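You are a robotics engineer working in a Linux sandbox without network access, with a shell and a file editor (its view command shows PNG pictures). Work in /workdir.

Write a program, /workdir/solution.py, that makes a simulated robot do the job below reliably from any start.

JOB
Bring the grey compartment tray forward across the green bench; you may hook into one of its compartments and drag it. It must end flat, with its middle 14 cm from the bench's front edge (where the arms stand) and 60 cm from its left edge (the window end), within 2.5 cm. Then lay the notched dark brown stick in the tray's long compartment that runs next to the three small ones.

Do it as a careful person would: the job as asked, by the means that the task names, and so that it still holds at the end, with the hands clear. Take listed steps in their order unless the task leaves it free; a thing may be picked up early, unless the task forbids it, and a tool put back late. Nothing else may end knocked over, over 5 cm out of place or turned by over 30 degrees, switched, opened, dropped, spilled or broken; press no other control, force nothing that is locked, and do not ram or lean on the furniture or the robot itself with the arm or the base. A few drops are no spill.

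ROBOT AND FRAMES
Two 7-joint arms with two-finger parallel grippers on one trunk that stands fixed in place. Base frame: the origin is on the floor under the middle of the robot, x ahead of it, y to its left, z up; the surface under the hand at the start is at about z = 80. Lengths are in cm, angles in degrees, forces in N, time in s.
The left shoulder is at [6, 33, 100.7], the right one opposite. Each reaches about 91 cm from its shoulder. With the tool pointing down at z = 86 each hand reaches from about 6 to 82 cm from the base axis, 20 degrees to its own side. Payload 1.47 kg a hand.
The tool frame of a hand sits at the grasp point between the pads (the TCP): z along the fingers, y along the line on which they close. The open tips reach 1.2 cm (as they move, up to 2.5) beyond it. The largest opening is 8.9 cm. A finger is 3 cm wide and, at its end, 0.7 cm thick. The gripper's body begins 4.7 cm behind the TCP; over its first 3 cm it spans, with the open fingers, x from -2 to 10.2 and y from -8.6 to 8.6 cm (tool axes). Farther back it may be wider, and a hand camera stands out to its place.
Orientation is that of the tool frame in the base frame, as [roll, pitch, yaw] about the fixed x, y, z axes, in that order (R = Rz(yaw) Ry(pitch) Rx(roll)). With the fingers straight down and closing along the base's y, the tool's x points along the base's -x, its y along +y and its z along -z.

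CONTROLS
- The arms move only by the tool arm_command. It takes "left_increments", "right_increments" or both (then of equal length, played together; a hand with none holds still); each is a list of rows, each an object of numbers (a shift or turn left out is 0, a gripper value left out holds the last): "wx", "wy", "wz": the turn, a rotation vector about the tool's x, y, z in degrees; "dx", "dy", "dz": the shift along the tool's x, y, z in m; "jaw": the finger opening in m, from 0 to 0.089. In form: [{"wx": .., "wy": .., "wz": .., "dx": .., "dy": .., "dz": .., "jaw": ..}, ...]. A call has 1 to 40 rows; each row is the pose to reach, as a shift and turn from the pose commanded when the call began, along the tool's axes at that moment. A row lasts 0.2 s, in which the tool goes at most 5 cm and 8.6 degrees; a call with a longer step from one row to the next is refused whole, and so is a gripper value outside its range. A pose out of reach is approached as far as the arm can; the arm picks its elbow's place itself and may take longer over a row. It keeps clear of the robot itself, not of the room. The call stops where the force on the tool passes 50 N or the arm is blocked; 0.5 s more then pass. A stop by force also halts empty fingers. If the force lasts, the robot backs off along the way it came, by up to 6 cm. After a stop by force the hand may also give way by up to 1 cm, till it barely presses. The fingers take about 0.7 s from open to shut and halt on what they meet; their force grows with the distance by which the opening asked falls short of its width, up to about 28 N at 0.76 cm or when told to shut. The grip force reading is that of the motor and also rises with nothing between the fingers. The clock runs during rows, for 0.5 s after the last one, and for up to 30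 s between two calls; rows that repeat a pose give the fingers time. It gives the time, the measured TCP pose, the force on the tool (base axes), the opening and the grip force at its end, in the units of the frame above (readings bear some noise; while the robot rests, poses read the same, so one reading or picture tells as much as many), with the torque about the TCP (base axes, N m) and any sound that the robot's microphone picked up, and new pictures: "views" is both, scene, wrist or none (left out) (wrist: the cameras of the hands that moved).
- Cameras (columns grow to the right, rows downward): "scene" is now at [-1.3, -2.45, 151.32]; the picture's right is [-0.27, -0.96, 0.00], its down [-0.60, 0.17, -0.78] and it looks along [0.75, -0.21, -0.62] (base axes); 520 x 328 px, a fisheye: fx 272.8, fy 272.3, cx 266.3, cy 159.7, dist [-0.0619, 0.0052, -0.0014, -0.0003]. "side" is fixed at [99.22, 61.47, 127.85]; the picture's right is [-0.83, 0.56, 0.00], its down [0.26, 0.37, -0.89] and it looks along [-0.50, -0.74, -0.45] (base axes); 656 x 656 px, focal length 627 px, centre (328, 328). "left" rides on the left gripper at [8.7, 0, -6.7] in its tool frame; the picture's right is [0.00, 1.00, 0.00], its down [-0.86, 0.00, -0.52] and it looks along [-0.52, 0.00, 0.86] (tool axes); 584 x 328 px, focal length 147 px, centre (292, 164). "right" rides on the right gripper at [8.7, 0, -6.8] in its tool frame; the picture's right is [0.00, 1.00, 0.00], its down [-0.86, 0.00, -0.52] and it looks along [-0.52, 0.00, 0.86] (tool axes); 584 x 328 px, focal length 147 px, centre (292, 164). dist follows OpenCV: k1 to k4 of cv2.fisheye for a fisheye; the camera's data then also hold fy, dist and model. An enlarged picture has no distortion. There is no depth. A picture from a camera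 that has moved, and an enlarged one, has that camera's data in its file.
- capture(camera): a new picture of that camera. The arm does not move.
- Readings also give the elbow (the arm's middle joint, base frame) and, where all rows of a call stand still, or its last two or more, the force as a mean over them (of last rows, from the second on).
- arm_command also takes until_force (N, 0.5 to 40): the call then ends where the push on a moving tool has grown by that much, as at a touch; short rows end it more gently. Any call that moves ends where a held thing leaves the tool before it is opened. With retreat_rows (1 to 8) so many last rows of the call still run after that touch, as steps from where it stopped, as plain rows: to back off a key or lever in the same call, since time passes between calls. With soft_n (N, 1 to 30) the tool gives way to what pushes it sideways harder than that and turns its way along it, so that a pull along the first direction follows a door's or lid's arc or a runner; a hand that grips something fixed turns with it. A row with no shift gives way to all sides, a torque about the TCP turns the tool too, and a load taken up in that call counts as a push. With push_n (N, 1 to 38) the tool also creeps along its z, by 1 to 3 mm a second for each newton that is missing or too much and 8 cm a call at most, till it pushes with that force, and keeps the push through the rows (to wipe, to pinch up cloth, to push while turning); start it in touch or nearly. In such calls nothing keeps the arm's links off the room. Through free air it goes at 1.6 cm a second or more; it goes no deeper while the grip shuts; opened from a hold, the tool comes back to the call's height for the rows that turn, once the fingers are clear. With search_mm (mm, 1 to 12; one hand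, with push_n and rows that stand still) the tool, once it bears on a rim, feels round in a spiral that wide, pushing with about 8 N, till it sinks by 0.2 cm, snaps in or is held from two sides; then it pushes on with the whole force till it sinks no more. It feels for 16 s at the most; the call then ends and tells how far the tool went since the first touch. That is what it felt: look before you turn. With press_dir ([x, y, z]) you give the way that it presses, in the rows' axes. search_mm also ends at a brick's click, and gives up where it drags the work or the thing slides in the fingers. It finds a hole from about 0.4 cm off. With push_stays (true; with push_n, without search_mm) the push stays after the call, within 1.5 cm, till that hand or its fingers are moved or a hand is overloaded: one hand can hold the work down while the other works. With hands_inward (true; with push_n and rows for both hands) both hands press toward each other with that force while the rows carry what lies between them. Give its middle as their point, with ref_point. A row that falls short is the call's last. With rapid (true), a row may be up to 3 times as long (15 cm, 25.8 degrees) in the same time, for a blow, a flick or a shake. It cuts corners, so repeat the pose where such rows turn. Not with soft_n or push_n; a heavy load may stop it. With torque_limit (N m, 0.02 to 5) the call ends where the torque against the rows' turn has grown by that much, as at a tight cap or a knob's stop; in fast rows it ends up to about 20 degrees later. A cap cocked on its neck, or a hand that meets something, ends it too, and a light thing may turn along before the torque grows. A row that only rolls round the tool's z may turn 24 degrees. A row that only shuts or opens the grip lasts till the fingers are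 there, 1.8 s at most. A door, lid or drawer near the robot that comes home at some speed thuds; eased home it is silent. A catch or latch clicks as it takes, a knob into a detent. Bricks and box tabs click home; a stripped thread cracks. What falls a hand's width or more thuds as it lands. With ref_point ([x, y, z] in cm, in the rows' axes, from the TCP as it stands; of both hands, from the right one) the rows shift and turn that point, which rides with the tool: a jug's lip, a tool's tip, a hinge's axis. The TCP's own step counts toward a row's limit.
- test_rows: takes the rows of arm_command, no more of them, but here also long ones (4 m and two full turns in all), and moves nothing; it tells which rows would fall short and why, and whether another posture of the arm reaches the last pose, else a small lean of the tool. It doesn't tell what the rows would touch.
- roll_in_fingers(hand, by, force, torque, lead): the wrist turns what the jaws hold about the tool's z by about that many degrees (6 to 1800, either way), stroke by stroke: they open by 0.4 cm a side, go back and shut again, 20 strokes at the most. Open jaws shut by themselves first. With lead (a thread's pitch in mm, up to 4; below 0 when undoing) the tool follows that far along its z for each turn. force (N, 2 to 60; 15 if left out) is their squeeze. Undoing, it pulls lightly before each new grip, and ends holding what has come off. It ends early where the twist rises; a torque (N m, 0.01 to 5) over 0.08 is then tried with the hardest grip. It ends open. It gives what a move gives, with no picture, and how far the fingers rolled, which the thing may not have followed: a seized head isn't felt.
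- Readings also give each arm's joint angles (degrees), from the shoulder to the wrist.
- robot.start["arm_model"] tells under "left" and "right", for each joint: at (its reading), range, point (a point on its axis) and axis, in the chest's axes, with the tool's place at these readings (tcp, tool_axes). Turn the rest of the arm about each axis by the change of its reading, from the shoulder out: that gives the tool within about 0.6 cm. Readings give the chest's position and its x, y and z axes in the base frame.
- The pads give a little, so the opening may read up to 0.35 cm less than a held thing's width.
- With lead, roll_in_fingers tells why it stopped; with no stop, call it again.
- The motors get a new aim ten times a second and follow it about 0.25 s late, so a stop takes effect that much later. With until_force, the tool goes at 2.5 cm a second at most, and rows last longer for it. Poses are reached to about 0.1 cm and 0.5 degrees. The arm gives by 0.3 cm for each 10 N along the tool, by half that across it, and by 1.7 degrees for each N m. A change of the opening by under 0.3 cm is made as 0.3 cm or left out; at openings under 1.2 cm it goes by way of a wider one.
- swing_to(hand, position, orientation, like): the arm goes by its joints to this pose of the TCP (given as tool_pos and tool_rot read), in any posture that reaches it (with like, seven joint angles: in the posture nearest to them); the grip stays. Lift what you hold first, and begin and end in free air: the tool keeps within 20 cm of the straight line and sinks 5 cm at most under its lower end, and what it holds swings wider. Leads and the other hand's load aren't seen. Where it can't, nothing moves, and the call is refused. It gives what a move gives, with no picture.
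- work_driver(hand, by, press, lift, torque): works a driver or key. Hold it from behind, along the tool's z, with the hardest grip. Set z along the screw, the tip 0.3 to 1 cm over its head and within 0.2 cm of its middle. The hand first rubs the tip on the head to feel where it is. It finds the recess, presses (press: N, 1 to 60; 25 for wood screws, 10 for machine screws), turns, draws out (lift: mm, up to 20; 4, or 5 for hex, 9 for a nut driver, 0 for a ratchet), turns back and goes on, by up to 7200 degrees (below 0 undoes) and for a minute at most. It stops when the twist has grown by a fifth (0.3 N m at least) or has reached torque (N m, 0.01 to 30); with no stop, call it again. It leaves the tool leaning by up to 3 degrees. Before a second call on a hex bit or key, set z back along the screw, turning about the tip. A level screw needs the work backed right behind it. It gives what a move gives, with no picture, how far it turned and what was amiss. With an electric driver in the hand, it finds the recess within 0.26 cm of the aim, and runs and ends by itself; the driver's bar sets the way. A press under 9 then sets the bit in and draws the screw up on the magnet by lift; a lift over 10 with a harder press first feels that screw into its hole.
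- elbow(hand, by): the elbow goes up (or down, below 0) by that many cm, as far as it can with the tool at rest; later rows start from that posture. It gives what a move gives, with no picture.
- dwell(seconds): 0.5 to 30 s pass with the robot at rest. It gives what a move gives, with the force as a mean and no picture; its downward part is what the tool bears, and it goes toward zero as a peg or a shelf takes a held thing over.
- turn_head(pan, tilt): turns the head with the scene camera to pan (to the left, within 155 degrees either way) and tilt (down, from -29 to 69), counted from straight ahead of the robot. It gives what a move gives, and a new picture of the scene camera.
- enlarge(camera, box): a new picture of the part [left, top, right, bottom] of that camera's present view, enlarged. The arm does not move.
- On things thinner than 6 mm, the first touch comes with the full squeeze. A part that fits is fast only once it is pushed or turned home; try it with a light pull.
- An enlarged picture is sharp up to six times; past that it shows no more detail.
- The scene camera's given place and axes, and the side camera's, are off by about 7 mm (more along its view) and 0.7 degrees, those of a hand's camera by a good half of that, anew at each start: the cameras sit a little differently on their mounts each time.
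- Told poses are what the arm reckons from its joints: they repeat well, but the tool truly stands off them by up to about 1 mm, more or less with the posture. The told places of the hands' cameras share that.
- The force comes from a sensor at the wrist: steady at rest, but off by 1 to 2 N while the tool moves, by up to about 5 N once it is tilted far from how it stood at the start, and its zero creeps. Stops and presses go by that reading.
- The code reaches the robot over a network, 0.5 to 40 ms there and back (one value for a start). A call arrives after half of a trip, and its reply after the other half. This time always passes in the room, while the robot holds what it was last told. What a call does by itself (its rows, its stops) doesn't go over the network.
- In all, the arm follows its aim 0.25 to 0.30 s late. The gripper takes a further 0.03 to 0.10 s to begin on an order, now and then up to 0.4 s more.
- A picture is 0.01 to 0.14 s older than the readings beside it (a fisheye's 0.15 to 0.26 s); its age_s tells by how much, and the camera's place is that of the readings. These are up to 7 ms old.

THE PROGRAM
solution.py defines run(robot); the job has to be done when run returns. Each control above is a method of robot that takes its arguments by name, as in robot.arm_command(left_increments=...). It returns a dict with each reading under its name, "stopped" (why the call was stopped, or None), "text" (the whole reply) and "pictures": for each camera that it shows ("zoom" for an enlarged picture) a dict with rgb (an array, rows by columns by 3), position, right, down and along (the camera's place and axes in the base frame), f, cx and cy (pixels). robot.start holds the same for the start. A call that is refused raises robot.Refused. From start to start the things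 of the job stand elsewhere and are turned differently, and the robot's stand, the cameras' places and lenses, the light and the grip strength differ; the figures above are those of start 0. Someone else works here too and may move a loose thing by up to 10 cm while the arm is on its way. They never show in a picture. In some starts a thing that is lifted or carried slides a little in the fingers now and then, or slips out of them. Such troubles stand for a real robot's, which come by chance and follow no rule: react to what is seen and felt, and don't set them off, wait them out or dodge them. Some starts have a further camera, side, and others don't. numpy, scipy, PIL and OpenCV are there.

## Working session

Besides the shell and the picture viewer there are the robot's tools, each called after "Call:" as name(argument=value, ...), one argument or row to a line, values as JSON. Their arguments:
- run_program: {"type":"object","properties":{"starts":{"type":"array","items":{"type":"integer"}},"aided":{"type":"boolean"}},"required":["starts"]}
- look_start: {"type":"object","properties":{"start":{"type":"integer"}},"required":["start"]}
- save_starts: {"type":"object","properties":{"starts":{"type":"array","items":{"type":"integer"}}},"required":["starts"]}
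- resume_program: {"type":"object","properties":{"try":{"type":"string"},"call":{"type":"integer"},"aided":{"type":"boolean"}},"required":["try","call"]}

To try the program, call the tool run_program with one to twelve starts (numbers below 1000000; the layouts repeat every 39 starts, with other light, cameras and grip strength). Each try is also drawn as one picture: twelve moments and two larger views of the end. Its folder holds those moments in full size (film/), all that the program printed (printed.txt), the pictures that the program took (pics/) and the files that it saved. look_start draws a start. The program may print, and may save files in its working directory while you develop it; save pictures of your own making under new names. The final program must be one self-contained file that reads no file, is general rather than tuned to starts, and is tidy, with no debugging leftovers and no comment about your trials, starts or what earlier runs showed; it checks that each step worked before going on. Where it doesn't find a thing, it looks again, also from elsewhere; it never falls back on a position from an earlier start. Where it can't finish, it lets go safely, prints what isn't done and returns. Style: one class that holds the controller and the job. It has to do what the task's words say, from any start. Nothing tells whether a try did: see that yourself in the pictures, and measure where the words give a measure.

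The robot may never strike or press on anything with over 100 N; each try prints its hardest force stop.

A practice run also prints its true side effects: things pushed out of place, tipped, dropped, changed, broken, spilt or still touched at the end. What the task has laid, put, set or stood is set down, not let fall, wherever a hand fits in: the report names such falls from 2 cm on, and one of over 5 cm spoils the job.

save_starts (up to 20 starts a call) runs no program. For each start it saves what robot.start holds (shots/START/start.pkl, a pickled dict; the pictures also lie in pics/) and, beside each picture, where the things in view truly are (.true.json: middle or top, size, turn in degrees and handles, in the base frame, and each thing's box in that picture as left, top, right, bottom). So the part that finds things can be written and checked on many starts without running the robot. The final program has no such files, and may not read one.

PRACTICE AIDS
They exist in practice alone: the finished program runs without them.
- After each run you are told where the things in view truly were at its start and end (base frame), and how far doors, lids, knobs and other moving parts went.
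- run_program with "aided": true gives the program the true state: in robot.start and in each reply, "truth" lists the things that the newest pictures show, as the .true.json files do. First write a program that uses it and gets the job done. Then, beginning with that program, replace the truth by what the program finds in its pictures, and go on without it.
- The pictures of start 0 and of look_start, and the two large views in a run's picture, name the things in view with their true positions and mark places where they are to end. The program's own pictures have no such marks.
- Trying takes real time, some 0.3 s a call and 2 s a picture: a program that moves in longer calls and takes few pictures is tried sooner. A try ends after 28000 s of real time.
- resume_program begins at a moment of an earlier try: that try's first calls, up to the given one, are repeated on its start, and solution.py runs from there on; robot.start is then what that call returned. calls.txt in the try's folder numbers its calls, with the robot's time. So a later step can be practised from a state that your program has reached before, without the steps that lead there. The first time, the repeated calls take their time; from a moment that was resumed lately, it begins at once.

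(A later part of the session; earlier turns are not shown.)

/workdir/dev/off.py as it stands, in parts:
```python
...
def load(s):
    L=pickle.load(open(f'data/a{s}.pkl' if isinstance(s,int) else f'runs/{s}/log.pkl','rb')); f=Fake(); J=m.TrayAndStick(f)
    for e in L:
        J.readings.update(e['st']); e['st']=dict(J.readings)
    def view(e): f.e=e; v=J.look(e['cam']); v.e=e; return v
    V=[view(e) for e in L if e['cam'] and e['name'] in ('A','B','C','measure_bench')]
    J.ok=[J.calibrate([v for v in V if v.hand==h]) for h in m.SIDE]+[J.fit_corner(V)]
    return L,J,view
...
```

```bash
cd /workdir; sed -n 330,700p dev/main.py
```

```text
            maps = []
            for view in views:
                mount_camera(view, mount)
                grain = np.log(sample(view, view.grey, cells) + 10)
                grain = cv2.GaussianBlur(grain, (0, 0), 0.8) - cv2.GaussianBlur(grain, (0, 0), 4)
                maps.append((view, grain, sample(view, view.felt, cells) > 0.99))
            pairs = []
            for (one, grain, felt), (other, other_grain, other_felt) in itertools.combinations(maps, 2):
                matches = self.match_grain(grain, other_grain, felt & other_felt, half, search)
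                if len(matches):
                    points = at_height(cells[0, 0, :2] + step * matches, BENCH_Z)
                    pairs.append((one, project(one, points[:, 0]), other, project(other, points[:, 1])))

            def misfit(trial):
                for view in views:
                    mount_camera(view, trial)
                gaps = [cast(one, here, BENCH_Z) - cast(other, there, BENCH_Z) for one, here, other, there in pairs]
                return np.concatenate([gap.ravel() for gap in gaps] + [0.1 * trial])

            fit = least_squares(misfit, least_squares(misfit, mount, loss="soft_l1", f_scale=0.1).x,
                                loss="cauchy", f_scale=0.08)
            mount = fit.x
        for view in views:
            mount_camera(view, mount)
        self.mount[views[0].hand] = mount
        return len(pairs) >= 3 and np.count_nonzero(np.abs(fit.fun) < 0.08) > 80

    @staticmethod
    def match_grain(one, other, usable, half, search):
        """Pairs of cells at which two maps show the same patch."""
        def patch(image, cell, size):
            return image[cell[0] - size:cell[0] + size + 1, cell[1] - size:cell[1] + size + 1]

        matches = []
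        for cell in itertools.product(range(half + search, len(one) - half - search, 24), repeat=2):
            if not patch(usable, cell, half + 3).all():
                continue
            score = cv2.matchTemplate(patch(other, cell, half + search), patch(one, cell, half),
                                      cv2.TM_CCOEFF_NORMED)
            peak = np.array(np.unravel_index(score.argmax(), score.shape))
            if score.max() > 0.3 and np.abs(peak - search).max() < search:
                top = patch(score, peak, 1)
                fine = [0.5 * (a - c) / (a + c - 2 * b - 1e-9) for a, b, c in (top[:, 1], top[1])]
                matches.append([cell, cell + peak - search + fine])
        return np.array(matches)

    @staticmethod
    def edge_points(views, inward):
        """Points of the straight end of the felt whose inward normal is near the angle `inward`."""
        cells = turned(grid([-60, -60], [30, 60], 0.2), inward) + [50, 45]
        points = []
        for view in views:
            felt = sample(view, view.greenness * view.seen, at_height(cells, BENCH_Z)) > 0.45
            felt = cv2.morphologyEx(felt.astype(np.uint8), cv2.MORPH_OPEN, np.ones((15, 15))) > 0
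            seen = sample(view, view.seen, at_height(cells, BENCH_Z)) > 0.99
            first, lines = felt.argmax(0), np.arange(felt.shape[1])
            ends = (first > 6) & seen[first - 6, lines]
            ends &= np.linalg.norm(cells[first, lines] - view.position[:2], axis=1) < 45
            points.append((cells[first, lines] + cells[first - 1, lines])[ends] / 2)
        points = np.vstack(points)
        near = np.zeros(len(points), bool)
        for angle in inward + np.arange(-25, 25, 0.5):
            depth = points @ direction(angle)
            ordered = np.sort(depth)
            counts = np.searchsorted(ordered, ordered + 0.8) - np.arange(len(ordered))
            if len(counts) and counts.max() > near.sum():
                near = np.abs(depth - ordered[counts.argmax()] - 0.4) <= 0.4
        return points[near]

    def fit_corner(self, views):
        """Fit the bench's front and left edges, square to each other, and place the goal by them."""
        front, left = self.edge_points(views, 0), self.edge_points(views, -90)
        if min(len(front), len(left)) < 80:
            return False
        spread = np.vstack([front - front.mean(0), turned(left - left.mean(0), 90)])
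        inward = np.linalg.svd(spread, full_matrices=False)[2][1]
        inward *= np.sign(inward[0])
        if np.std(spread @ inward) > 0.4:
            return False
        self.inward = np.array([inward, turned(inward, -90)])
        self.corner = np.linalg.solve(self.inward, (self.inward * [front.mean(0), left.mean(0)]).sum(1))
        self.goal = self.corner + np.array([GOAL_FROM_FRONT, GOAL_FROM_LEFT]) @ self.inward
        return True

    def inside_bench(self, points):
        """Distance from the nearer of the front and the left edge."""
        return ((points - self.corner) @ self.inward.T).min(-1)

    def work_area(self, step):
        return grid(self.goal - [GOAL_FROM_FRONT + 2, 75], self.goal + [58, 45], step)

    def find_tray(self, views):
        """Search the whole bench for the tray; its pose, or None."""
        cells = self.work_area(0.5)
        points = at_height(cells, RIM_Z)
        felt, seen = np.zeros((2,) + cells.shape[:2], bool)
        for view in views:
            felt |= sample(view, view.felt, points) > 0.5
            behind = cast(view, project(view, points), BENCH_Z)
            seen |= (sample(view, view.seen, points) > 0.5) & (self.inside_bench(behind) > 0)
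        evidence = np.where(felt, -1.0, seen)
        guess = best_rectangle(evidence, 0.8 * evidence, cells, 6, TRAY_HALF, (0.0, 2.5))[1]
        tray = self.fit_tray(views, guess, axes_needed=2)
        if tray is None:
            return None
        return max((tray, tray + [0, 0, 180]), key=lambda pose: self.divider_contrast(views, pose))

    @staticmethod
    def divider_contrast(views, tray):
        """How clearly the pictures show lines where this pose puts the dividers."""
        total = 0.0
        for view, (start, end) in itertools.product(views, DIVIDERS):
            across = turned(end - start, 90) / np.linalg.norm(end - start)
            band = np.linspace(start, end, 16)[2:-2, None] + np.linspace(-0.5, 0.5, 11)[:, None] * across
            points = at_height(from_tray(tray, band), DIVIDER_Z)
            seen = (sample(view, view.seen, points) > 0.99).all(1)
            if seen.sum() > 5:
                shade = np.log(sample(view, view.grey, points)[seen] + 10)
                total += np.abs(np.median(np.diff(shade), 0)).sum()
        return total

    def tray_outline(self, view, tray, search):
        """For each side of the tray in view: where felt begins beyond it, and how many places could be tested."""
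        eye, height = to_tray(tray, view.position), view.position[2] - RIM_Z
        offsets = np.arange(-search, search, 0.04)
        for axis, sign in itertools.product((0, 1), (1, -1)):
            normal, along = sign * np.eye(2)[axis], np.eye(2)[1 - axis]
            slant = (TRAY_HALF[axis] - eye @ normal) / height
            shows_foot = -slant * (RIM_Z - BENCH_Z) > FOOT_INSET
            inset, z = (FOOT_INSET, BENCH_Z + 0.2) if shows_foot else (0.0, RIM_Z)
            span = TRAY_HALF[1 - axis] - 2.2 - inset
            line = np.outer(np.arange(-span, span, 0.6), along) + normal * (TRAY_HALF[axis] - inset)
            rays = at_height(from_tray(tray, line[:, None] + offsets[:, None] * normal), z)
            behind = cast(view, project(view, rays[:, len(offsets) // 2]), BENCH_Z)
            usable = (sample(view, view.seen, rays) > 0.99).all(1) & (self.inside_bench(behind) > 0.7)
            first = (sample(view, view.greenness, rays) > 0.4).argmax(1)
            found = usable & (first > 0)
            if usable.sum() > 5:
                yield SimpleNamespace(axis=axis, normal=normal, offset=TRAY_HALF[axis] - inset,
                                      swell=np.array([slant, height / view.focal]), tested=usable.sum(),
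                                      weight=0.4 if shows_foot else 1.0, points=rays[found, first[found]])

    def fit_tray(self, views, guess, axes_needed=1):
        """Fit the tray's outline near a guess; its pose, or None if it doesn't stand flat there.

        From close by only the sides across one axis may show; the guess then stands for the other axis.
        Two more unknowns swell the outline: an error in the camera's height, and the blur in pixels.
        """
        tray, prior = guess, np.r_[guess, 0.0, 0.7]
        for search in (2.5, 1.2, 1.0):
            sides = [side for view in views for side in self.tray_outline(view, tray, search)]

            def misfit(trial):
                gaps = [side.weight * (to_tray(trial, side.points) @ side.normal - side.offset - trial[3:] @ side.swell)
                        for side in sides]
                return np.concatenate(gaps + [(trial - prior) * [0.02, 0.02, 0.02, 0.6, 0.25]])

            fit = least_squares(misfit, least_squares(misfit, np.r_[tray, prior[3:]], loss="soft_l1", f_scale=0.3).x,
                                loss="soft_l1", f_scale=0.1)
            tray = fit.x[:3]
        axes = np.array([side.axis for side in sides for _ in side.points], int)
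        close = np.bincount(axes[np.abs(fit.fun[:-len(prior)]) < 0.3], minlength=2)
        if (close >= 10).sum() < axes_needed or close.sum() < 0.55 * sum(side.tested for side in sides):
            return None
        inner = at_height(from_tray(tray, grid(1.5 - TRAY_HALF, TRAY_HALF - 1.5, 1.0)), RIM_Z)
        if np.abs(fit.fun[-2:]).max() > 0.6 or any(sample(view, view.felt, inner).mean() > 0.02 for view in views):
            return None
        return tray

    def centre_on_slot(self, view):
        """Shift the tray's pose until the two long dividers lie on their bright top edges in a close view."""
        shifts = np.arange(-0.5, 0.51, 0.02)
        along = to_tray(self.tray, view.position)[1] + np.arange(-5, 5, 0.2)
        ridge = 0.0
        for x, (flank, weight) in itertools.product(DIVIDERS[:2, 0, 0], ((-0.3, -1), (0.0, 2), (0.3, -1))):
            band = np.stack(np.meshgrid(x + flank + shifts, along[np.abs(along) < SLOT_HALF[1]]), -1)
            points = at_height(from_tray(self.tray, band), DIVIDER_Z)
            seen = (sample(view, view.seen, points) > 0.99).all(1)
            if seen.sum() < 10:
                return
            ridge += weight * np.log(sample(view, view.grey, points)[seen] + 10).mean(0)
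        self.tray = np.r_[from_tray(self.tray, [shifts[ridge.argmax()], 0]), self.tray[2]]

    def refresh_tray(self, view):
        """Take the tray's pose from this view, where it is or wherever it has got to."""
        tray = self.fit_tray([view], self.tray)
        if tray is None:
            tray = self.find_tray([view])
        if tray is None:
            raise RuntimeError("the tray is not where it was")
        self.tray = tray

    def stick_masks(self, view):
        """Pixels of the stick's brown, and the wider set that is neither felt nor tray."""
        on_tray = covered(view, tray_corners(self.tray)) & view.seen
        neutral = np.median(view.redness[on_tray]) if on_tray.sum() > 300 else 0.0
        brown = view.seen & ~view.felt & (view.redness > neutral + 0.055) & (view.redness < 0.38)
        near_tray = cv2.dilate(on_tray.astype(np.uint8), np.ones((9, 9))) > 0
        return brown, np.where(near_tray, brown, view.seen & ~view.felt)

    def stick_outline(self, view, cells):
        """Search these cells for a dark brown bar that lies by itself; a rough pose and its outline, or None."""
        brown, solid = self.stick_masks(view)
        points = at_height(cells, BENCH_Z + 0.8)
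        on_bench = self.inside_bench(cells) > 0.8
        likeness = np.select([brown & (view.lightness < 1.0), solid & (view.redness < 0.38), ~view.seen], [1.0, 0.4, 0.2])
        crowding = 2.0 * sample(view, solid, points) + 0.8 * (1 - sample(view, np.ones(view.shape), points))
        score, (x, y, heading) = best_rectangle(sample(view, likeness, points) * on_bench, crowding * on_bench,
                                                cells, 10, STICK_HALF[:2] - 0.15, (0.9, 2.2))
        if score < 0.5:
            return None
        guess = np.array([x, y, BENCH_Z + STICK_HALF[2], heading, 0.0])
        blob = solid & covered(view, from_stick(guess, corners(STICK_HALF + [2.2, 1.0, 0.5])))
        blob = cv2.morphologyEx(blob.astype(np.uint8), cv2.MORPH_CLOSE, np.ones((3, 3)))
        contour = max(cv2.findContours(blob, cv2.RETR_EXTERNAL, cv2.CHAIN_APPROX_NONE)[0], key=len)[:, 0]
        open_view = cv2.erode(view.seen.astype(np.uint8), np.ones((5, 5)), borderValue=0)
        contour = contour[open_view[contour[:, 1], contour[:, 0]] > 0]
        if len(contour) < 20:
            return None
        return SimpleNamespace(view=view, score=score, guess=guess, pixels=contour + 0.5)

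    @staticmethod
    def fit_stick(outlines, guess, firmness):
        """Fit the stick's box to its outlines, with its height and pitch held this firmly; or None."""
        def misfit(trial):
            box = from_stick(trial, corners(STICK_HALF))
            gaps = []
            for outline in outlines:
                view = outline.view
                pixel = (trial[:3] - view.position) @ view.axes[:, 2] / view.focal
                gaps.append(pixel * (hull_distance(outline.pixels, project(view, box)) + 0.5))
            return np.concatenate(gaps + [(trial - guess) * [0.01, 0.01, firmness, 0.001, 0.1 * firmness]])

        scale = [1, 1, 1, 10, 10]
        fit = least_squares(misfit, least_squares(misfit, guess, x_scale=scale).x, x_scale=scale,
                            loss="soft_l1", f_scale=0.2)
        return fit.x if np.median(np.abs(fit.fun)) < 0.45 else None

    def find_stick(self, views, cells):
        """The stick's pose, or None. It lies flat unless it crosses the tray; then two views tell its pitch."""
        outlines = sorted(filter(None, (self.stick_outline(view, cells) for view in views)),
                          key=lambda outline: -outline.score)
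        if not outlines:
            return None
        guess = outlines[0].guess
        outlines = [outline for outline in outlines if np.linalg.norm((outline.guess - guess)[:2]) < 6]
        guess[2] = (FLOOR_Z if self.in_tray(guess) else BENCH_Z) + STICK_HALF[2]
        stick = self.fit_stick(outlines, guess, 100.0)
        if len(outlines) > 1 and self.near_tray(guess) and (stick is None or self.crosses_tray(stick)):
            propped = self.fit_stick(outlines, guess, 0.1)
            if propped is not None and (propped[2] > guess[2] + 0.6 or abs(propped[4]) > 10):
                return propped
        return None if stick is None else np.r_[stick[:2], guess[2], stick[3], 0.0]

    def find_clutter(self, views):
        """Points of the bench that are taken by anything but the tray and the stick."""
        cells = self.work_area(0.5)
        points = at_height(cells, BENCH_Z)
        felt, seen = np.zeros((2,) + cells.shape[:2], bool)
        for view in views:
            known = covered(view, tray_corners(self.tray))
            if self.stick is not None:
                known |= covered(view, from_stick(self.stick, corners(STICK_HALF + 0.7)))
            known = cv2.dilate(known.astype(np.uint8), np.ones((7, 7))) > 0
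            felt |= sample(view, view.felt, points) > 0.8
            seen |= sample(view, view.seen & ~known, points) > 0.99
        taken = (seen & ~felt & (self.inside_bench(cells) > 1.5)).astype(np.uint8)
        _, labels, stats, _ = cv2.connectedComponentsWithStats(taken)
        rim = taken > cv2.erode(taken, np.ones((3, 3)))
        return cells[rim & (stats[labels, cv2.CC_STAT_AREA] >= 4)]

    # ------------------------------------------------------------------ judging and planning

    def tray_placed(self):
        return self.tray is not None and np.linalg.norm(self.tray[:2] - self.goal) < GOAL_SLACK

    def in_tray(self, stick):
        return box_distance(to_tray(self.tray, stick), TRAY_HALF) < 0

    def near_tray(self, stick):
        return box_distance(to_tray(self.tray, stick), TRAY_HALF) < STICK_HALF[0] + 2.5

    def crosses_tray(self, stick):
        gaps = tray_crests(self.tray)[:, None, :2] - stick_axis(stick, STICK_HALF[0] - 0.5)[:, :2]
        return np.linalg.norm(gaps, axis=-1).min() < 0.5

    def stick_laid(self):
        """Whether the stick lies flat on the floor of its compartment."""
        if self.tray is None or self.stick is None or self.stick[2] > FLOOR_Z + STICK_HALF[2] or self.stick[4]:
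            return False
        return box_distance(to_tray(self.tray, stick_axis(self.stick)) - [SLOT_X, 0], SLOT_HALF).max() < 0

    def plan_route(self, target):
        """A way point and the target: a short way for the tray's middle that keeps it off other things."""
        start = self.tray[:2]
        things = [(point, 1.0) for point in self.clutter if np.linalg.norm(point - (start + target) / 2) < 55]
        if self.stick is not None and not self.in_tray(self.stick):
            things += [(point, 0.0) for point in self.stick_footprint()]
        cells = grid(np.minimum(start, target) - [0, 10], np.maximum(start, target) + [1, 10], 1.0)
        room = np.full(cells.shape[:2], 3.5)
        for point, berth in things:
            room = np.minimum(room, box_distance(turned(point - cells, -self.tray[2]), TRAY_HALF) - berth)
        vias = np.vstack([(start + target) / 2, cells[::2, ::2].reshape(-1, 2)])
        shares = np.linspace(0, 1, 25)[:, None, None]
        ways = np.concatenate([start + shares * (vias - start), vias + shares * (target - vias)])
        squeeze = 3.5 - map_coordinates(room, np.moveaxis(ways[1:] - cells[0, 0], -1, 0), order=1, mode="nearest")
        cost = (np.linalg.norm(np.diff(ways, axis=0), axis=-1) * (1 + squeeze ** 2)).sum(0)
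        return [vias[cost.argmin()], target]

    def stick_footprint(self):
        side = turned([0, STICK_HALF[1]], self.stick[3])
        return np.vstack([stick_axis(self.stick)[:, :2] + sign * side for sign in (1, -1)])

    def tray_distance(self, points, route):
        """Distance of each point from the tray at every stage of a route."""
        stops = [self.tray[:2]] + route
        stages = np.vstack([np.linspace(a, b, 25) for a, b in zip(stops, stops[1:])])
        return box_distance(turned(points - stages[:, None], -self.tray[2]), TRAY_HALF)

    def stick_in_way(self, route):
        """Whether the tray would hit the stick on this route, or end too close to it for the fingers."""
        if self.stick is None or self.in_tray(self.stick):
            return False
        distance = self.tray_distance(self.stick_footprint(), route).min(1)
        if distance.min() < min(1.0, distance[0] - 0.2):
            return True
        moved = np.r_[route[-1], self.tray[2]]
        return self.plan_grasp(self.stick_hand(), tray_crests(moved)).room < 0.8

    def plan_pinch(self, route):
        """The hand and its pose on a short divider, leaning just enough to reach the whole route."""
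        heading = wrapped(self.tray[2], 0, 180)
        shifts = np.array([self.tray[:2]] + route) - self.tray[:2]
        for lean in range(20, 45, 4):
            options = []
            for hand, side in itertools.product(SIDE, (1, -1)):
                pose = np.r_[from_tray(self.tray, PINCH * [1, side]), PINCH_Z, heading, lean]
                margin = min(reach_margin(hand, pose + np.r_[shift, 6, 0, 0]) for shift in shifts)
                options.append((margin, hand, pose))
            margin, hand, pose = max(options, key=lambda option: option[0])
            if margin > 0:
                break
        return hand, pose

    def stick_hand(self):
        """The hand that best reaches both the stick and its compartment."""
        places = [np.r_[place[:2], CARRY_Z, 0, 0] for place in (self.stick, self.goal + [SLOT_X, 0])]
        return max(SIDE, key=lambda hand: reach_margin(hand, places[0]) + 0.3 * reach_margin(hand, places[1]))

    def grip_angles(self, hand):
        """Heading and lean that set the hand square to the stick, within the wrist's range."""
        heading, pitch = self.stick[3:]
        if pitch < 0:
            heading, pitch = heading + 180, -pitch
        heading = wrapped(heading, -50 * SIDE[hand])
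        if pitch > 10 and abs(heading) < 165:
            return heading, min(pitch, 40)
        easy = wrapped(heading, -70 * SIDE[hand], 180)
        return easy, pitch if abs(easy - heading) < 90 else -min(pitch, 15)

    def plan_grasp(self, hand, crests):
        """The grasp nearest the stick's middle that leaves the fingers most room."""
        angles = self.grip_angles(hand)
        axes = tool_axes(*angles)
        middle = self.stick[:3] - (GRIP_HEIGHT - STICK_HALF[2]) * axes[:, 2]
        things = (np.vstack([crests, at_height(self.clutter, BENCH_Z + 2.5)]) - middle) @ axes
        things = things[(things[:, 2] < TIP) & (np.linalg.norm(things[:, :2], axis=1) < 9)]
        thickness = np.where(things[:, 2] > TIP - TIP_LENGTH, TIP_THICKNESS, FINGER_THICKNESS)
        grasps = []
        for opening, along, across in itertools.product((4.5, 3.6, 2.8), np.arange(-4, 4.1, 0.5),
                                                        np.arange(-0.9, 1.0, 0.15)):
```

```bash
cd /workdir; sed -n 700,1000p dev/main.py
```

```text
                                                        np.arange(-0.9, 1.0, 0.15)):
            play = opening / 2 - STICK_HALF[1] - abs(across)
            half = np.c_[np.full(len(things), FINGER_HALF_WIDTH), opening / 2 + thickness]
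            room = box_distance(things[:, :2] - [along, across], half).min(initial=5.0)
            if play > 0.2:
                grasps.append(SimpleNamespace(pose=np.r_[middle + axes @ [along, across, 0], angles],
                                              opening=opening, along=along, room=room,
                                              merit=min(room, play) + 0.1 * min(room, 1.0) - 0.12 * abs(along)))
        return max(grasps, key=lambda grasp: grasp.merit)

    def free_spot(self, hand):
        """A pose over the nearest clear piece of bench, off the tray's way."""
        pose = self.pose(hand)
        spots = self.work_area(2.0).reshape(-1, 2)
        spots = spots[np.argsort(np.linalg.norm(spots - pose[:2], axis=1))]
        clear = (self.tray_distance(spots, [self.goal]).min(0) > 9) & (self.inside_bench(spots) > 8)
        for spot in spots[clear]:
            place = np.r_[spot, CARRY_Z, wrapped(pose[3], -70 * SIDE[hand], 180), 0]
            if reach_margin(hand, place) > 2 and np.linalg.norm(self.clutter - spot, axis=1).min(initial=99) > 9:
                return place
        raise RuntimeError("there is no clear place for the stick")

    # ------------------------------------------------------------------ the steps

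    def measure_bench(self):
        """Calibrate the hand cameras, find the bench's front and left edges and from them the goal."""
        views = []
        for poses in (CALIBRATION_POSES, SPARE_CALIBRATION_POSES):
            for pose in poses:
                views += self.look_with_both(pose)
            calibrated = [self.calibrate([view for view in views if view.hand == hand]) for hand in SIDE]
            if all(calibrated) and self.fit_corner(views):
                return
        raise RuntimeError("the bench's edges could not be measured")

    def survey(self):
        """With both hands high and clear, find the tray, the stick and the clutter."""
        for pose in SURVEY_POSES:
            views = self.look_with_both(pose)
            self.tray, self.stick = self.find_tray(views), None
            if self.tray is not None:
                self.stick = self.find_stick(views, self.work_area(0.33))
                self.clutter = self.find_clutter(views)
            if self.stick is not None:
                return
        if self.tray is None or self.tray_placed():
            raise RuntimeError("the tray is not in sight" if self.tray is None else "the stick is not in sight")

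    def take_divider(self, target):
        """Reach into the tray's small compartments and take the divider between two; return the hand."""
        for _ in range(4):
            hand, pose = self.plan_pinch(self.plan_route(target))
            hover = pose + [0, 0, 7, 0, 0]
            if np.linalg.norm((self.pose(hand) - hover)[:3]) > 1.5:
                self.approach(hand, hover, slack=4.0)
            self.set_jaw(hand, 3.5)
            expected = self.tray
            self.refresh_tray(self.look(hand))
            if np.linalg.norm(self.tray[:2] - expected[:2]) > 1.0:
                continue
            pose[:2] = from_tray(self.tray, to_tray(expected, pose))
            pose[3] = wrapped(self.tray[2], pose[3], 180)
            self.move({hand: pose + [0, 0, 3.6, 0, 0]})
            if self.feel_to(hand, pose) < 0.6:
                self.set_jaw(hand, 0.0)
                tray = self.fit_tray([self.look(hand)], self.tray)
                if tray is not None and 0.1 < self.gap(hand) < 1.0:
                    x, y = to_tray(tray, self.pose(hand))
                    if abs(x - PINCH[0]) < 2.0 and abs(abs(y) - PINCH[1]) < 0.8:
                        self.tray = tray
                        return hand
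                self.set_jaw(hand, self.gap(hand) + 1.5)
            self.rise(hand, 7.0)
            self.refresh_tray(self.look(hand))
        raise RuntimeError("the fingers did not get into the tray")

    def drag_tray(self, target):
        """Slide the tray over the bench until its middle is at the target."""
        hand = self.take_divider(target)
        route = self.plan_route(target)
        if target is self.goal and self.stick_in_way(route):
            raise RuntimeError("the stick lies in the tray's way")
        for stop in route + [target]:
            shift = stop - self.tray[:2]
            if np.linalg.norm(shift) > 0.3:
                pose = self.pose(hand)
                self.move({hand: np.r_[pose[:2] + shift, PINCH_Z + 0.1, pose[3:]]}, step=2.0)
                tray = self.fit_tray([self.look(hand)], np.r_[stop, self.tray[2]])
                if tray is None or self.gap(hand) < 0.1:
                    raise RuntimeError("the tray did not follow the hand")
                self.tray = tray
        self.set_jaw(hand, 2.0)
        self.rise(hand, 8.0)

    def inspect_stick(self, hand):
        """Look at the stick from close above; from a second place too if it isn't plain or the tray may prop it."""
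        heading, middle = self.grip_angles(hand)[0], self.stick[:2]
        views = []
        for back, lean in ((2.0, 0), (8.0, 20)):
            self.approach(hand, np.r_[middle - back * direction(heading), BENCH_Z + 13, heading, lean], slack=6.0)
            views.append(self.look(hand))
            self.stick = self.find_stick(views, grid(middle - 17, middle + 17, 0.25))
            if self.stick is not None and not self.near_tray(self.stick):
                return
        if self.stick is None:
            raise RuntimeError("the stick is not where it was")
        tray = self.fit_tray(views, self.tray)
        if tray is not None:
            self.tray = tray

    def pick_stick(self):
        """Grip the stick and lift it; return False if there is no call to, or no room yet."""
        hand = self.stick_hand()
        for _ in range(5):
            expected = self.stick
            self.inspect_stick(hand)
            if self.stick_laid():
                return False
            if np.linalg.norm((self.stick - expected)[:2]) > 2.5:
                continue
            grasp = self.plan_grasp(hand, tray_crests(self.tray))
            if grasp.room < 0.15 and self.near_tray(self.stick) and not self.in_tray(self.stick):
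                self.make_room()
                return False
            self.move({hand: raised(grasp.pose, 5.0 if self.near_tray(self.stick) else 3.0)}, jaw=grasp.opening)
            if self.feel_to(hand, grasp.pose) < 0.4 and self.stick_between_fingers(hand):
                self.set_jaw(hand, 0.0)
                if 0.7 < self.gap(hand) < 2.7:
                    self.holder, self.overhang = hand, -grasp.along
                    self.lift_stick()
                    return True
                self.set_jaw(hand, grasp.opening)
            self.move({hand: raised(self.pose(hand), 7.0)}, step=2.0, jaw=grasp.opening, slack=3.0)
            self.set_jaw(hand, WIDE_OPEN)
        raise RuntimeError("the fingers did not get hold of the stick")

    def stick_between_fingers(self, hand):
        view = self.look(hand)
        axis = stick_axis(self.stick, 3.2)
        seen = sample(view, view.seen, axis) > 0.5
        return (sample(view, self.stick_masks(view)[1], axis)[seen] < 0.5).sum() <= 2

    def lift_stick(self):
        """Raise the held stick until it clears the tray's rim, and level it."""
        pose = self.pose(self.holder)
        pose[2] = max(CARRY_Z + 0.08 * abs(pose[4]), pose[2] + 1.0)
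        self.move({self.holder: pose}, step=2.0)
        if abs(pose[4]) > 3:
            self.move({self.holder: np.r_[pose[:4], 0]})

    def make_room(self):
        """Draw the tray away from a stick that lies too close to it for the fingers."""
        away = from_tray(self.tray, np.clip(to_tray(self.tray, self.stick), -TRAY_HALF, TRAY_HALF)) - self.stick[:2]
        target = self.tray[:2] + 6.0 * away / np.linalg.norm(away)
        target += self.inward[0] * max(0.0, TRAY_HALF[0] - self.inside_bench(target))
        self.look_with_both(SURVEY_POSES[0])
        self.drag_tray(target)

    def set_down(self, pose, floor, leeway):
        """Lower the stick from the pose and let go once it rests; return False if it stops too high."""
        hand = self.holder
        short = self.feel_to(hand, np.r_[pose[:2], floor + GRIP_HEIGHT - 0.6, pose[3:]])
        if short > 0.6 + leeway:
            self.move({hand: pose}, step=2.0)
            return False
        self.holder = None
        self.set_jaw(hand, max(self.gap(hand) + 0.45, 2.2))
        self.move({hand: np.r_[self.pose(hand)[:2], CARRY_Z + 2, pose[3:]]}, step=1.5, slack=3.0)
        return True

    def lay_aside(self):
        """Lay the held stick on a clear piece of bench."""
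        pose = self.free_spot(self.holder)
        self.move({self.holder: pose}, step=3.0)
        if not self.set_down(pose, BENCH_Z, 2.0):
            raise RuntimeError("the stick did not reach the bench")

    def carry_pose(self, x, y):
        """The pose that holds the stick along the long compartments, its middle over the tray's [x, y]."""
        heading = wrapped(self.tray[2] + 90, -90 * SIDE[self.holder], 180)
        return np.r_[from_tray(self.tray, [x, y]) - self.overhang * direction(heading), CARRY_Z, heading, 0]

    def lay_in_tray(self):
        """Carry the stick in over its compartment's nearer end, check the fit from above and lay it down."""
        hand = self.holder
        x, y = to_tray(self.tray, self.pose(hand))
        end = np.copysign(1, y)
        if not self.in_tray(self.pose(hand)):
            if abs(x) > TRAY_HALF[0] and abs(y) < GATE_Y:
                self.move({hand: self.carry_pose(x, end * GATE_Y)}, step=3.0, slack=4.0)
            self.move({hand: self.carry_pose(SLOT_X, end * GATE_Y)}, step=3.0, slack=4.0)
        for y in end * np.array([3.0, 1.0, 5.0]):
            self.move({hand: self.carry_pose(SLOT_X, y)}, step=3.0)
            view = self.look(hand)
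            tray = self.fit_tray([view], self.tray)
            if tray is None:
                continue
            if np.linalg.norm(tray[:2] - self.tray[:2]) > 1.5:
                raise RuntimeError("the tray has left its place")
            self.tray = tray
            self.centre_on_slot(view)
            pose = self.carry_pose(SLOT_X, y)
            self.move({hand: pose})
            if self.set_down(pose, FLOOR_Z, 0.85):
                return
        raise RuntimeError("the stick could not be laid in its compartment")

    def let_go(self):
        """Leave both hands empty and above everything on the bench."""
        if self.holder:
            try:
                self.lay_aside()
            except (RuntimeError, self.robot.Refused):
                if self.holder:
                    self.set_down(self.pose(self.holder), BENCH_Z, np.inf)
        for hand in SIDE:
            height = self.pose(hand)[2]
            if height < CARRY_Z + 2:
                if self.gap(hand) < 1.0:
                    self.set_jaw(hand, 2.0)
                self.rise(hand, CARRY_Z + 4 - height)

    def next_step(self):
        """Look, and do what the job needs next; return True if it needs nothing."""
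        if self.goal is None:
            self.measure_bench()
        self.survey()
        if not self.tray_placed():
            if not self.stick_in_way(self.plan_route(self.goal)):
                self.drag_tray(self.goal)
            elif self.pick_stick():
                self.lay_aside()
        elif self.stick_laid():
            return True
        elif self.pick_stick():
            self.lay_in_tray()
        return False

    def run(self):
        for _ in range(ROUNDS):
            try:
                if self.next_step():
                    miss = np.linalg.norm(self.tray[:2] - self.goal)
                    print(f"Done: the tray stands {miss:.1f} cm from its place and the stick lies in it.")
                    return
            except (RuntimeError, self.robot.Refused) as trouble:
                print(f"Looking again: {trouble}.")
                try:
                    self.let_go()
                except (RuntimeError, self.robot.Refused) as further:
                    print(f"The hands did not get clear: {further}.")
        if not self.tray_placed():
            print("Not done: the tray was not seen at its place.")
        if not self.stick_laid():
            print("Not done: the stick was not seen lying in the long compartment.")


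def run(robot):
    TrayAndStick(robot).run()
```

```bash
cd /workdir; cat dev/trace.py; cat dev/off.py; cat dev/scen.py; cat dev/ed.py; python3 dev/trace.py 011_start40 46 130 | cut -c1-220
```

```text
import sys,pickle,numpy as np
sys.path[:0]=['dev','.']
import main as m
np.set_printoptions(suppress=True,linewidth=220,precision=1)
def pose(st,h):
    J=m.TrayAndStick.__new__(m.TrayAndStick); J.readings=st; return J.pose(h)
def tr(run,a=0,b=999):
    L=pickle.load(open(f'runs/{run}/log.pkl','rb'))
    for i,e in enumerate(L):
        if not a<=i<=b: continue
        st=e['st']; J=e['J']; T=e['T']
        hs=[e['cam']] if e['cam'] else [h for h in m.SIDE if h+'_increments' in e['kw']]
        s=f"{i} {st.get('clock',0):.0f} {'PIC' if e['cam'] else 'mv'} {e['name'][:48]} "
        if not e['cam']: s+=' '.join(f"{h[0]}{pose(st,h)} g{st[h+'_finger_gap']:.1f}" for h in hs)
        else: s+=hs[0]
        if st.get('stopped'): s+=' STOP '+st['stopped'][:40]
        if 'out of reach' in st.get('text',''): s+=' OOR'
        if i+1<len(L):
            N=L[i+1]['J']
            for k,n in(('tray','drawer tray'),('stick','notched wooden stick')):
                if N[k] is not None and (J[k] is None or np.abs(N[k]-J[k]).max()>1e-6):
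                    s+=f" {k}={N[k]}"
                    if n in T: s+=f" true{np.array(T[n]['centre'])},{T[n]['yaw']+90:.0f},{T[n]['tilt']:.0f}"+('' if n in e['fresh'] else '(old)')
        print(s)
if __name__=='__main__': tr(sys.argv[1],*map(int,sys.argv[2:]))
"""offline perception test on the aided logs"""
import sys,pickle,time; sys.path[:0]=['dev','.']
import numpy as np, main as m
np.set_printoptions(suppress=True,linewidth=200,precision=2)
class Fake:
    def __init__(s): s.start={}
    def capture(s,camera): return dict(s.e['st'],pictures={camera:s.e['pic']})
def load(s):
    L=pickle.load(open(f'data/a{s}.pkl' if isinstance(s,int) else f'runs/{s}/log.pkl','rb')); f=Fake(); J=m.TrayAndStick(f)
    for e in L:
        J.readings.update(e['st']); e['st']=dict(J.readings)
    def view(e): f.e=e; v=J.look(e['cam']); v.e=e; return v
    V=[view(e) for e in L if e['cam'] and e['name'] in ('A','B','C','measure_bench')]
    J.ok=[J.calibrate([v for v in V if v.hand==h]) for h in m.SIDE]+[J.fit_corner(V)]
    return L,J,view
def true_tray(e):
    T=e['T']['drawer tray']; return np.r_[T['centre'][:2],T['yaw']+90]
def true_stick(e):
    T=e['T']['notched wooden stick']; return np.r_[T['centre'][:2],T['centre'][2]-.4,T['yaw']+90,0]
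def terr(t,e):
    T=e['T']['drawer tray']
    return None if t is None else np.r_[t[:2]-T['centre'][:2],m.wrapped(t[2]-T['yaw']-90,0)]
def serr(t,e):
    T=e['T']['notched wooden stick']
    return None if t is None else np.r_[m.turned(t[:2]-T['centre'][:2],-T['yaw']-90),t[2]-T['centre'][2]+.4,m.wrapped(t[3]-T['yaw']-90,0,180),t[4]]
if __name__=='__main__':
  for s in map(int,sys.argv[1:]):
    t0=time.time(); L,J,view=load(s)
    st=L[-1]['T']['green bench front strip']['top']
    print(s,J.ok,'goal err',J.goal-[st[0]+.5,st[1]+15],J.inward[0],'t',round(time.time()-t0,1))
    for n in('D','D2','D3'):
        t0=time.time(); V=[view(e) for e in L if e['name']==n]; e=V[0].e; C=J.work_area(.33)
        J.tray=J.find_tray(V); J.stick=J.find_stick(V,C) if J.tray is not None else None
        print('  ',n,'tray',terr(J.tray,e),'stick',serr(J.stick,e),[o and round(float(o.score),2) for o in [J.stick_outline(v,C) for v in V]],J.stick_laid(),round(time.time()-t0,1))
    out=[]
    for e in L:
        T=e['T']['drawer tray']; J.tray=np.r_[T['centre'][:2],T['yaw']+90]
        if e['name'] in('trayhover91','pinch','drag2','gate','over'):
            out.append(f"{e['name'][:5]} {terr(J.fit_tray([view(e)],J.tray+[.8,-.7,2]),e)}")
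        if e['name'] in('stickhover96','up2'):
            out.append(f"{e['name'][:5]} {serr(J.find_stick([view(e)],J.work_area(.33)),e)}")
    print('     ','; '.join(out))

# ---------------- dev scenario prelude
_LAY={0:(80.7,5.8),1:(69.1,3.6),2:(68.9,7.9),3:(74.2,2.8),4:(80.4,4.7),5:(75.3,5.4),6:(69.4,3.7),7:(73.0,1.9),8:(74.2,8.2),9:(61.6,-1.2),10:(70.3,-4.1),11:(72.9,-1.2),12:(66.7,4.9),13:(77.3,8.2),14:(74.3,-.2),15:(75.9,7.8),16:(78.3,3.7),17:(76.1,6.1),18:(78.9,1.8),19:(76.5,9.9)}
_SCEN={0:('far',87,3),1:(1.4,-11.8,0),2:(1.4,-13.8,0),7:(1.4,-12.65,0),9:(1.4,0,90),10:(1.4,-14.6,90),11:(6.8,-2,0),13:(1.4,-2,45),15:(-5.5,0,0),16:(-11.9,-3,0),18:(11.4,-3,0),19:(-5.5,-8,90)}
def _prelude(r,J):
    c=r.T['drawer tray']['centre'][:2]; k=min(_LAY,key=lambda k:np.linalg.norm(np.subtract(_LAY[k],c))); sc=_SCEN[k]
    J.measure_bench()
    for _ in range(8):
        try:
            J.survey()
            if sc[0]=='far':
                J.stick=None; J.clutter=J.clutter[:0]; J.drag_tray(np.array(sc[1:],float)); break
            if not J.tray_placed(): J.next_step(); continue
            if J.pick_stick():
                h=J.holder; p=J.carry_pose(sc[0],sc[1]); p[3]-=sc[2]*-SIDE[h]
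                J.move({h:p},step=3); J.holder=None; J.set_jaw(h,4.); J.robot.dwell(seconds=1); J.rise(h,6); break
        except RuntimeError as x: J.let_go()
    J.look_with_both(SURVEY_POSES[0]); t=r.T['drawer tray']; s=r.T['notched wooden stick']
    print('STAGED',sc,'at',len(r.log),np.round(np.subtract(s['centre'],t['centre'][:2]+[80]),1),s['yaw']+90,s['tilt'])
class Ed:
    def __init__(s,p='dev/main.py'): s.p=p; s.s=open(p).read()
    def rep(s,a,b):
        assert s.s.count(a)==1,(s.s.count(a),a)
        s.s=s.s.replace(a,b)
    def between(s,a,b,new):
        assert s.s.count(a)==1,(s.s.count(a),a)
        i=s.s.index(a); j=s.s.index(b,i); s.s=s.s[:i]+new+s.s[j:]
    def save(s): open(s.p,'w').write(s.s)
46 0 PIC  left
47 0 PIC  right
48 59 mv move<survey l[ 56.   17.1 109.9  -0.3  24.2] g8.9 r[ 56.  -16.9 110.   -0.1  23.9] g8.9
49 0 PIC survey left
50 0 PIC survey right tray=[40.4 15.3 -2.8] true[40.6 15.1 81.8],-2,0 stick=[ 41.4   7.6  80.9 -91.5   0. ] true[41.5  7.6 81.3],267,0
51 63 mv move<approach<inspect_stick<pick_stick l[ 41.5   9.6  93.  -91.4   0. ] g8.9 r[ 46.1 -45.  103.9   0.4   0. ] g8.9
52 0 PIC inspect_stick<pick_stick left stick=[ 41.5   7.5  80.9 -92.8   0. ] true[41.5  7.6 81.3],267,0
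53 64 mv move<approach<inspect_stick<pick_stick l[ 41.5  15.6  93.  -91.3  19.9] g8.9 r[ 46.  -45.  104.   -0.1   0. ] g8.9
54 0 PIC inspect_stick<pick_stick left tray=[40.7 15.  -2.6] true[40.6 15.1 81.8],-2,0 stick=[ 41.5   7.4  80.9 -92.6   0. ] true[41.5  7.6 81.3],267,0
55 66 mv move<pick_stick l[ 41.5   7.4  88.1 -92.8   0. ] g2.8
56 68 mv feel_to<pick_stick l[ 41.6   7.5  84.9 -92.8   0. ] g2.8 STOP stopped in row 3 (left hand): the force 
57 70 mv move<pick_stick l[ 41.6   7.5  92.  -92.8   0.1] g2.8
58 72 mv set_jaw<pick_stick l[ 41.6   7.5  92.  -92.8   0.1] g8.9
59 73 mv move<approach<inspect_stick<pick_stick l[ 41.5   9.4  93.  -92.3   0.1] g8.9 r[ 46.  -45.  104.   -0.1   0. ] g8.9
60 0 PIC inspect_stick<pick_stick left stick=[ 41.5   7.4  80.9 -92.6   0. ] true[41.6  7.6 81.3],267,0
61 74 mv move<approach<inspect_stick<pick_stick l[ 41.8  15.4  93.  -92.5  20. ] g8.9 r[ 46.  -45.  104.   -0.1   0. ] g8.9
62 0 PIC inspect_stick<pick_stick left tray=[40.7 15.  -2.7] true[40.6 15.1 81.8],-2,0 stick=[ 41.5   7.4  80.9 -92.7   0. ] true[41.6  7.6 81.3],267,0
63 76 mv move<pick_stick l[ 41.6   7.4  88.1 -92.7  -0.1] g2.8
64 78 mv feel_to<pick_stick l[ 41.6   7.5  84.9 -92.7  -0.1] g2.8 STOP stopped in row 3 (left hand): the force 
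65 80 mv move<pick_stick l[ 41.6   7.5  92.  -92.7   0. ] g2.8
66 81 mv set_jaw<pick_stick l[ 41.7   7.5  91.9 -92.7  -0.1] g8.8
67 83 mv move<approach<inspect_stick<pick_stick l[ 41.5   9.4  93.  -92.6  -0.1] g8.8 r[ 46.  -45.  104.   -0.1   0. ] g8.9
68 0 PIC inspect_stick<pick_stick left stick=[ 41.5   7.4  80.9 -92.9   0. ] true[41.6  7.6 81.3],267,0
69 84 mv move<approach<inspect_stick<pick_stick l[ 41.8  15.4  93.  -92.8  20.3] g8.8 r[ 46.  -45.  104.   -0.1   0. ] g8.9
70 0 PIC inspect_stick<pick_stick left tray=[40.7 15.  -2.5] true[40.6 15.1 81.8],-2,0 stick=[ 41.5   7.4  80.9 -92.8   0. ] true[41.6  7.6 81.3],267,0
71 86 mv move<pick_stick l[ 41.6   7.4  88.1 -92.7  -0.1] g2.8
72 88 mv feel_to<pick_stick l[ 41.7   7.4  84.7 -92.7  -0.1] g2.7 STOP stopped in row 3 (left hand): the force 
73 90 mv move<pick_stick l[ 41.7   7.4  91.8 -92.7  -0.1] g2.8
74 91 mv set_jaw<pick_stick l[ 41.7   7.4  91.8 -92.7  -0.1] g8.9
75 93 mv move<approach<inspect_stick<pick_stick l[ 41.6   9.4  93.  -92.7  -0.1] g8.9 r[ 46.  -45.  104.   -0.1   0. ] g8.9
76 0 PIC inspect_stick<pick_stick left stick=[ 41.5   7.4  80.9 -93.2   0. ] true[41.5  7.5 81.3],267,0
77 94 mv move<approach<inspect_stick<pick_stick l[ 41.9  15.4  93.  -93.   20.3] g8.9 r[ 46.  -45.  104.   -0.1   0. ] g8.9
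78 0 PIC inspect_stick<pick_stick left tray=[40.7 14.8 -2.9] true[40.6 14.9 81.8],-2,0 stick=[ 41.4   7.3  80.9 -93.    0. ] true[41.5  7.5 81.3],267,0
79 96 mv move<pick_stick l[ 41.5   7.3  88.  -93.3   0.1] g2.8
80 98 mv feel_to<pick_stick l[ 41.6   7.4  84.9 -92.9  -0.5] g2.8 STOP stopped in row 3 (left hand): the force 
81 100 mv move<pick_stick l[ 41.6   7.3  91.9 -92.9  -0.3] g2.8
82 102 mv set_jaw<pick_stick l[ 41.6   7.3  91.9 -92.9  -0.3] g8.9
83 103 mv move<approach<inspect_stick<pick_stick l[ 41.5   9.3  93.  -92.9  -0.3] g8.9 r[ 46.  -45.  104.   -0.1   0. ] g8.9
84 0 PIC inspect_stick<pick_stick left stick=[ 41.5   7.4  80.9 -93.1   0. ] true[41.5  7.5 81.3],267,0
85 104 mv move<approach<inspect_stick<pick_stick l[ 41.9  15.3  93.  -93.3  20.6] g8.9 r[ 46.  -45.  104.   -0.1   0. ] g8.9
86 0 PIC inspect_stick<pick_stick left tray=[40.7 14.9 -2.9] true[40.6 14.9 81.8],-2,0 stick=[ 41.5   7.4  80.9 -93.2   0. ] true[41.5  7.5 81.3],267,0
87 106 mv move<pick_stick l[ 41.7   7.3  88.  -93.1  -0.2] g2.8
88 108 mv feel_to<pick_stick l[ 41.6   7.4  84.9 -93.1  -0.3] g2.8 STOP stopped in row 3 (left hand): the force 
89 110 mv move<pick_stick l[ 41.6   7.4  92.  -93.1  -0.2] g2.8
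90 112 mv set_jaw<pick_stick l[ 41.6   7.4  92.  -93.1  -0.2] g8.9
91 115 mv move<survey l[ 56.1  17.  110.   -0.2  24. ] g8.9 r[ 56.  -16.9 110.   -0.1  24.1] g8.9
92 0 PIC survey left
93 0 PIC survey right tray=[40.4 15.1 -2.9] true[40.6 14.9 81.8],-2,0 stick=[ 41.3   7.3  80.9 -93.6   0. ] true[41.5  7.5 81.3],267,0
94 120 mv move<approach<inspect_stick<pick_stick l[ 41.4   9.3  92.9 -93.6  -0.5] g8.9 r[ 46.1 -45.1 104.    0.1  -0.1] g8.9
95 0 PIC inspect_stick<pick_stick left stick=[ 41.5   7.4  80.9 -92.6   0. ] true[41.5  7.5 81.3],267,0
96 121 mv move<approach<inspect_stick<pick_stick l[ 41.8  15.2  93.  -93.7  20.4] g8.9 r[ 46.  -45.  104.    0.1  -0.1] g8.9
97 0 PIC inspect_stick<pick_stick left tray=[40.7 14.9 -2.8] true[40.6 14.9 81.8],-2,0 stick=[ 41.5   7.4  80.9 -92.8   0. ] true[41.5  7.5 81.3],267,0
98 123 mv move<pick_stick l[ 41.6   7.3  88.  -92.8  -0.2] g2.8
99 125 mv feel_to<pick_stick l[ 41.7   7.4  84.9 -92.8  -0.2] g2.8 STOP stopped in row 3 (left hand): the force 
100 127 mv move<pick_stick l[ 41.7   7.4  91.9 -92.8   0. ] g2.8
101 128 mv set_jaw<pick_stick l[ 41.7   7.4  92.  -92.8   0. ] g8.9
102 130 mv move<approach<inspect_stick<pick_stick l[ 41.5   9.3  93.  -92.8   0. ] g8.9 r[ 46.  -45.  104.    0.1  -0.1] g8.9
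103 0 PIC inspect_stick<pick_stick left stick=[ 41.5   7.3  80.9 -93.2   0. ] true[41.5  7.5 81.3],267,0
104 131 mv move<approach<inspect_stick<pick_stick l[ 41.8  15.4  93.  -92.6  20.1] g8.9 r[ 46.  -45.  103.9   0.1  -0.1] g8.9
105 0 PIC inspect_stick<pick_stick left tray=[40.7 14.9 -2.7] true[40.6 14.9 81.8],-2,0 stick=[ 41.5   7.3  80.9 -93.    0. ] true[41.5  7.5 81.3],267,0
106 133 mv move<pick_stick l[ 41.6   7.3  88.  -93.   -0.4] g2.8
107 135 mv feel_to<pick_stick l[ 41.7   7.3  84.9 -93.    0.1] g2.8 STOP stopped in row 3 (left hand): the force 
108 137 mv move<pick_stick l[ 41.6   7.3  91.9 -93.    0.2] g2.8
109 138 mv set_jaw<pick_stick l[ 41.6   7.3  91.9 -93.    0.2] g8.8
110 140 mv move<approach<inspect_stick<pick_stick l[ 41.6   9.3  93.  -93.    0.1] g8.8 r[ 46.  -45.  104.    0.1  -0.1] g8.9
111 0 PIC inspect_stick<pick_stick left stick=[ 41.5   7.4  80.9 -93.2   0. ] true[41.5  7.5 81.3],267,0
112 141 mv move<approach<inspect_stick<pick_stick l[ 41.9  15.2  93.  -93.2  19.9] g8.8 r[ 46.  -45.  104.    0.2  -0.1] g8.9
113 0 PIC inspect_stick<pick_stick left tray=[40.7 14.8 -2.9] true[40.6 14.9 81.8],-2,0 stick=[ 41.5   7.3  80.9 -93.1   0. ] true[41.5  7.5 81.3],267,0
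114 143 mv move<pick_stick l[ 41.6   7.4  88.1 -93.1  -0.2] g2.9
115 145 mv feel_to<pick_stick l[ 41.6   7.3  84.9 -93.1  -0.2] g2.9 STOP stopped in row 3 (left hand): the force 
116 147 mv move<pick_stick l[ 41.6   7.4  92.  -93.    0.1] g2.9
117 148 mv set_jaw<pick_stick l[ 41.6   7.4  92.  -93.    0. ] g8.9
118 150 mv move<approach<inspect_stick<pick_stick l[ 41.6   9.3  93.  -93.    0.1] g8.9 r[ 46.  -45.  104.    0.1  -0.1] g8.9
119 0 PIC inspect_stick<pick_stick left stick=[ 41.5   7.3  80.9 -93.2   0. ] true[41.5  7.5 81.3],267,0
120 151 mv move<approach<inspect_stick<pick_stick l[ 41.9  15.3  93.  -93.1  20.1] g8.9 r[ 46.1 -45.  104.    0.2  -0.1] g8.9
121 0 PIC inspect_stick<pick_stick left tray=[40.8 14.8 -2.8] true[40.6 14.9 81.8],-2,0 stick=[ 41.5   7.3  80.9 -93.4   0. ] true[41.5  7.5 81.3],267,0
122 153 mv move<pick_stick l[ 41.7   7.3  88.1 -93.2  -0.2] g2.8
123 155 mv feel_to<pick_stick l[ 41.6   7.3  84.9 -93.6  -0.1] g2.8 STOP stopped in row 3 (left hand): the force 
124 157 mv move<pick_stick l[ 41.6   7.3  91.9 -93.6   0. ] g2.8
125 158 mv set_jaw<pick_stick l[ 41.6   7.3  91.9 -93.6   0. ] g8.9
126 159 mv move<approach<inspect_stick<pick_stick l[ 41.6   9.4  93.  -93.2  -0.1] g8.9 r[ 46.1 -45.  104.    0.1  -0.1] g8.9
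127 0 PIC inspect_stick<pick_stick left stick=[ 41.5   7.4  80.9 -93.2   0. ] true[41.5  7.5 81.3],267,0
128 161 mv move<approach<inspect_stick<pick_stick l[ 42.   15.2  93.  -93.4  20.2] g8.9 r[ 46.  -45.  104.    0.2  -0.1] g8.9
129 0 PIC inspect_stick<pick_stick left tray=[40.7 14.9 -2.7] true[40.6 14.9 81.8],-2,0 stick=[ 41.5   7.3  80.9 -93.2   0. ] true[41.5  7.5 81.3],267,0
130 163 mv move<pick_stick l[ 41.7   7.3  88.1 -93.4  -0. ] g2.8
```

```bash
cd /workdir; python3 dev/trace.py 011_start40 0 2000 | grep -n "STOP" | grep -v "the force $" | head; python3 - <<'E'
import pickle
L=pickle.load(open('runs/011_start40/log.pkl','rb'))
for i,e in enumerate(L):
    s=e['st'].get('stopped')
    if s and 'as much as was asked' not in s: print(i,e['name'],s)
print(len(L))
E
ls runs/011_start40; tail -5 runs/011_start40/printed.txt
```

```text
64 feel_to<pick_stick stopped in row 3 (left hand): the force on the tool passed its limit at 50 N (the readings are from after the stop); the commanded pose is now the measured one
462 feel_to<pick_stick stopped in row 3 (left hand): the force on the tool passed its limit at 50 N (the readings are from after the stop); the commanded pose is now the measured one
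685 feel_to<pick_stick stopped in row 3 (left hand): the force on the tool passed its limit at 50 N (the readings are from after the stop); the commanded pose is now the measured one
693 feel_to<pick_stick stopped in row 3 (left hand): the force on the tool passed its limit at 50 N (the readings are from after the stop); the commanded pose is now the measured one
697
calls.txt
film
film.png
log.pkl
pics
printed.txt
solution.py
Looking again: the fingers did not get hold of the stick.
Looking again: the fingers did not get hold of the stick.
Looking again: the fingers did not get hold of the stick.
Not done: the stick was not seen lying in the long compartment.
clock 906.1 calls 697 cpu 37.3
```

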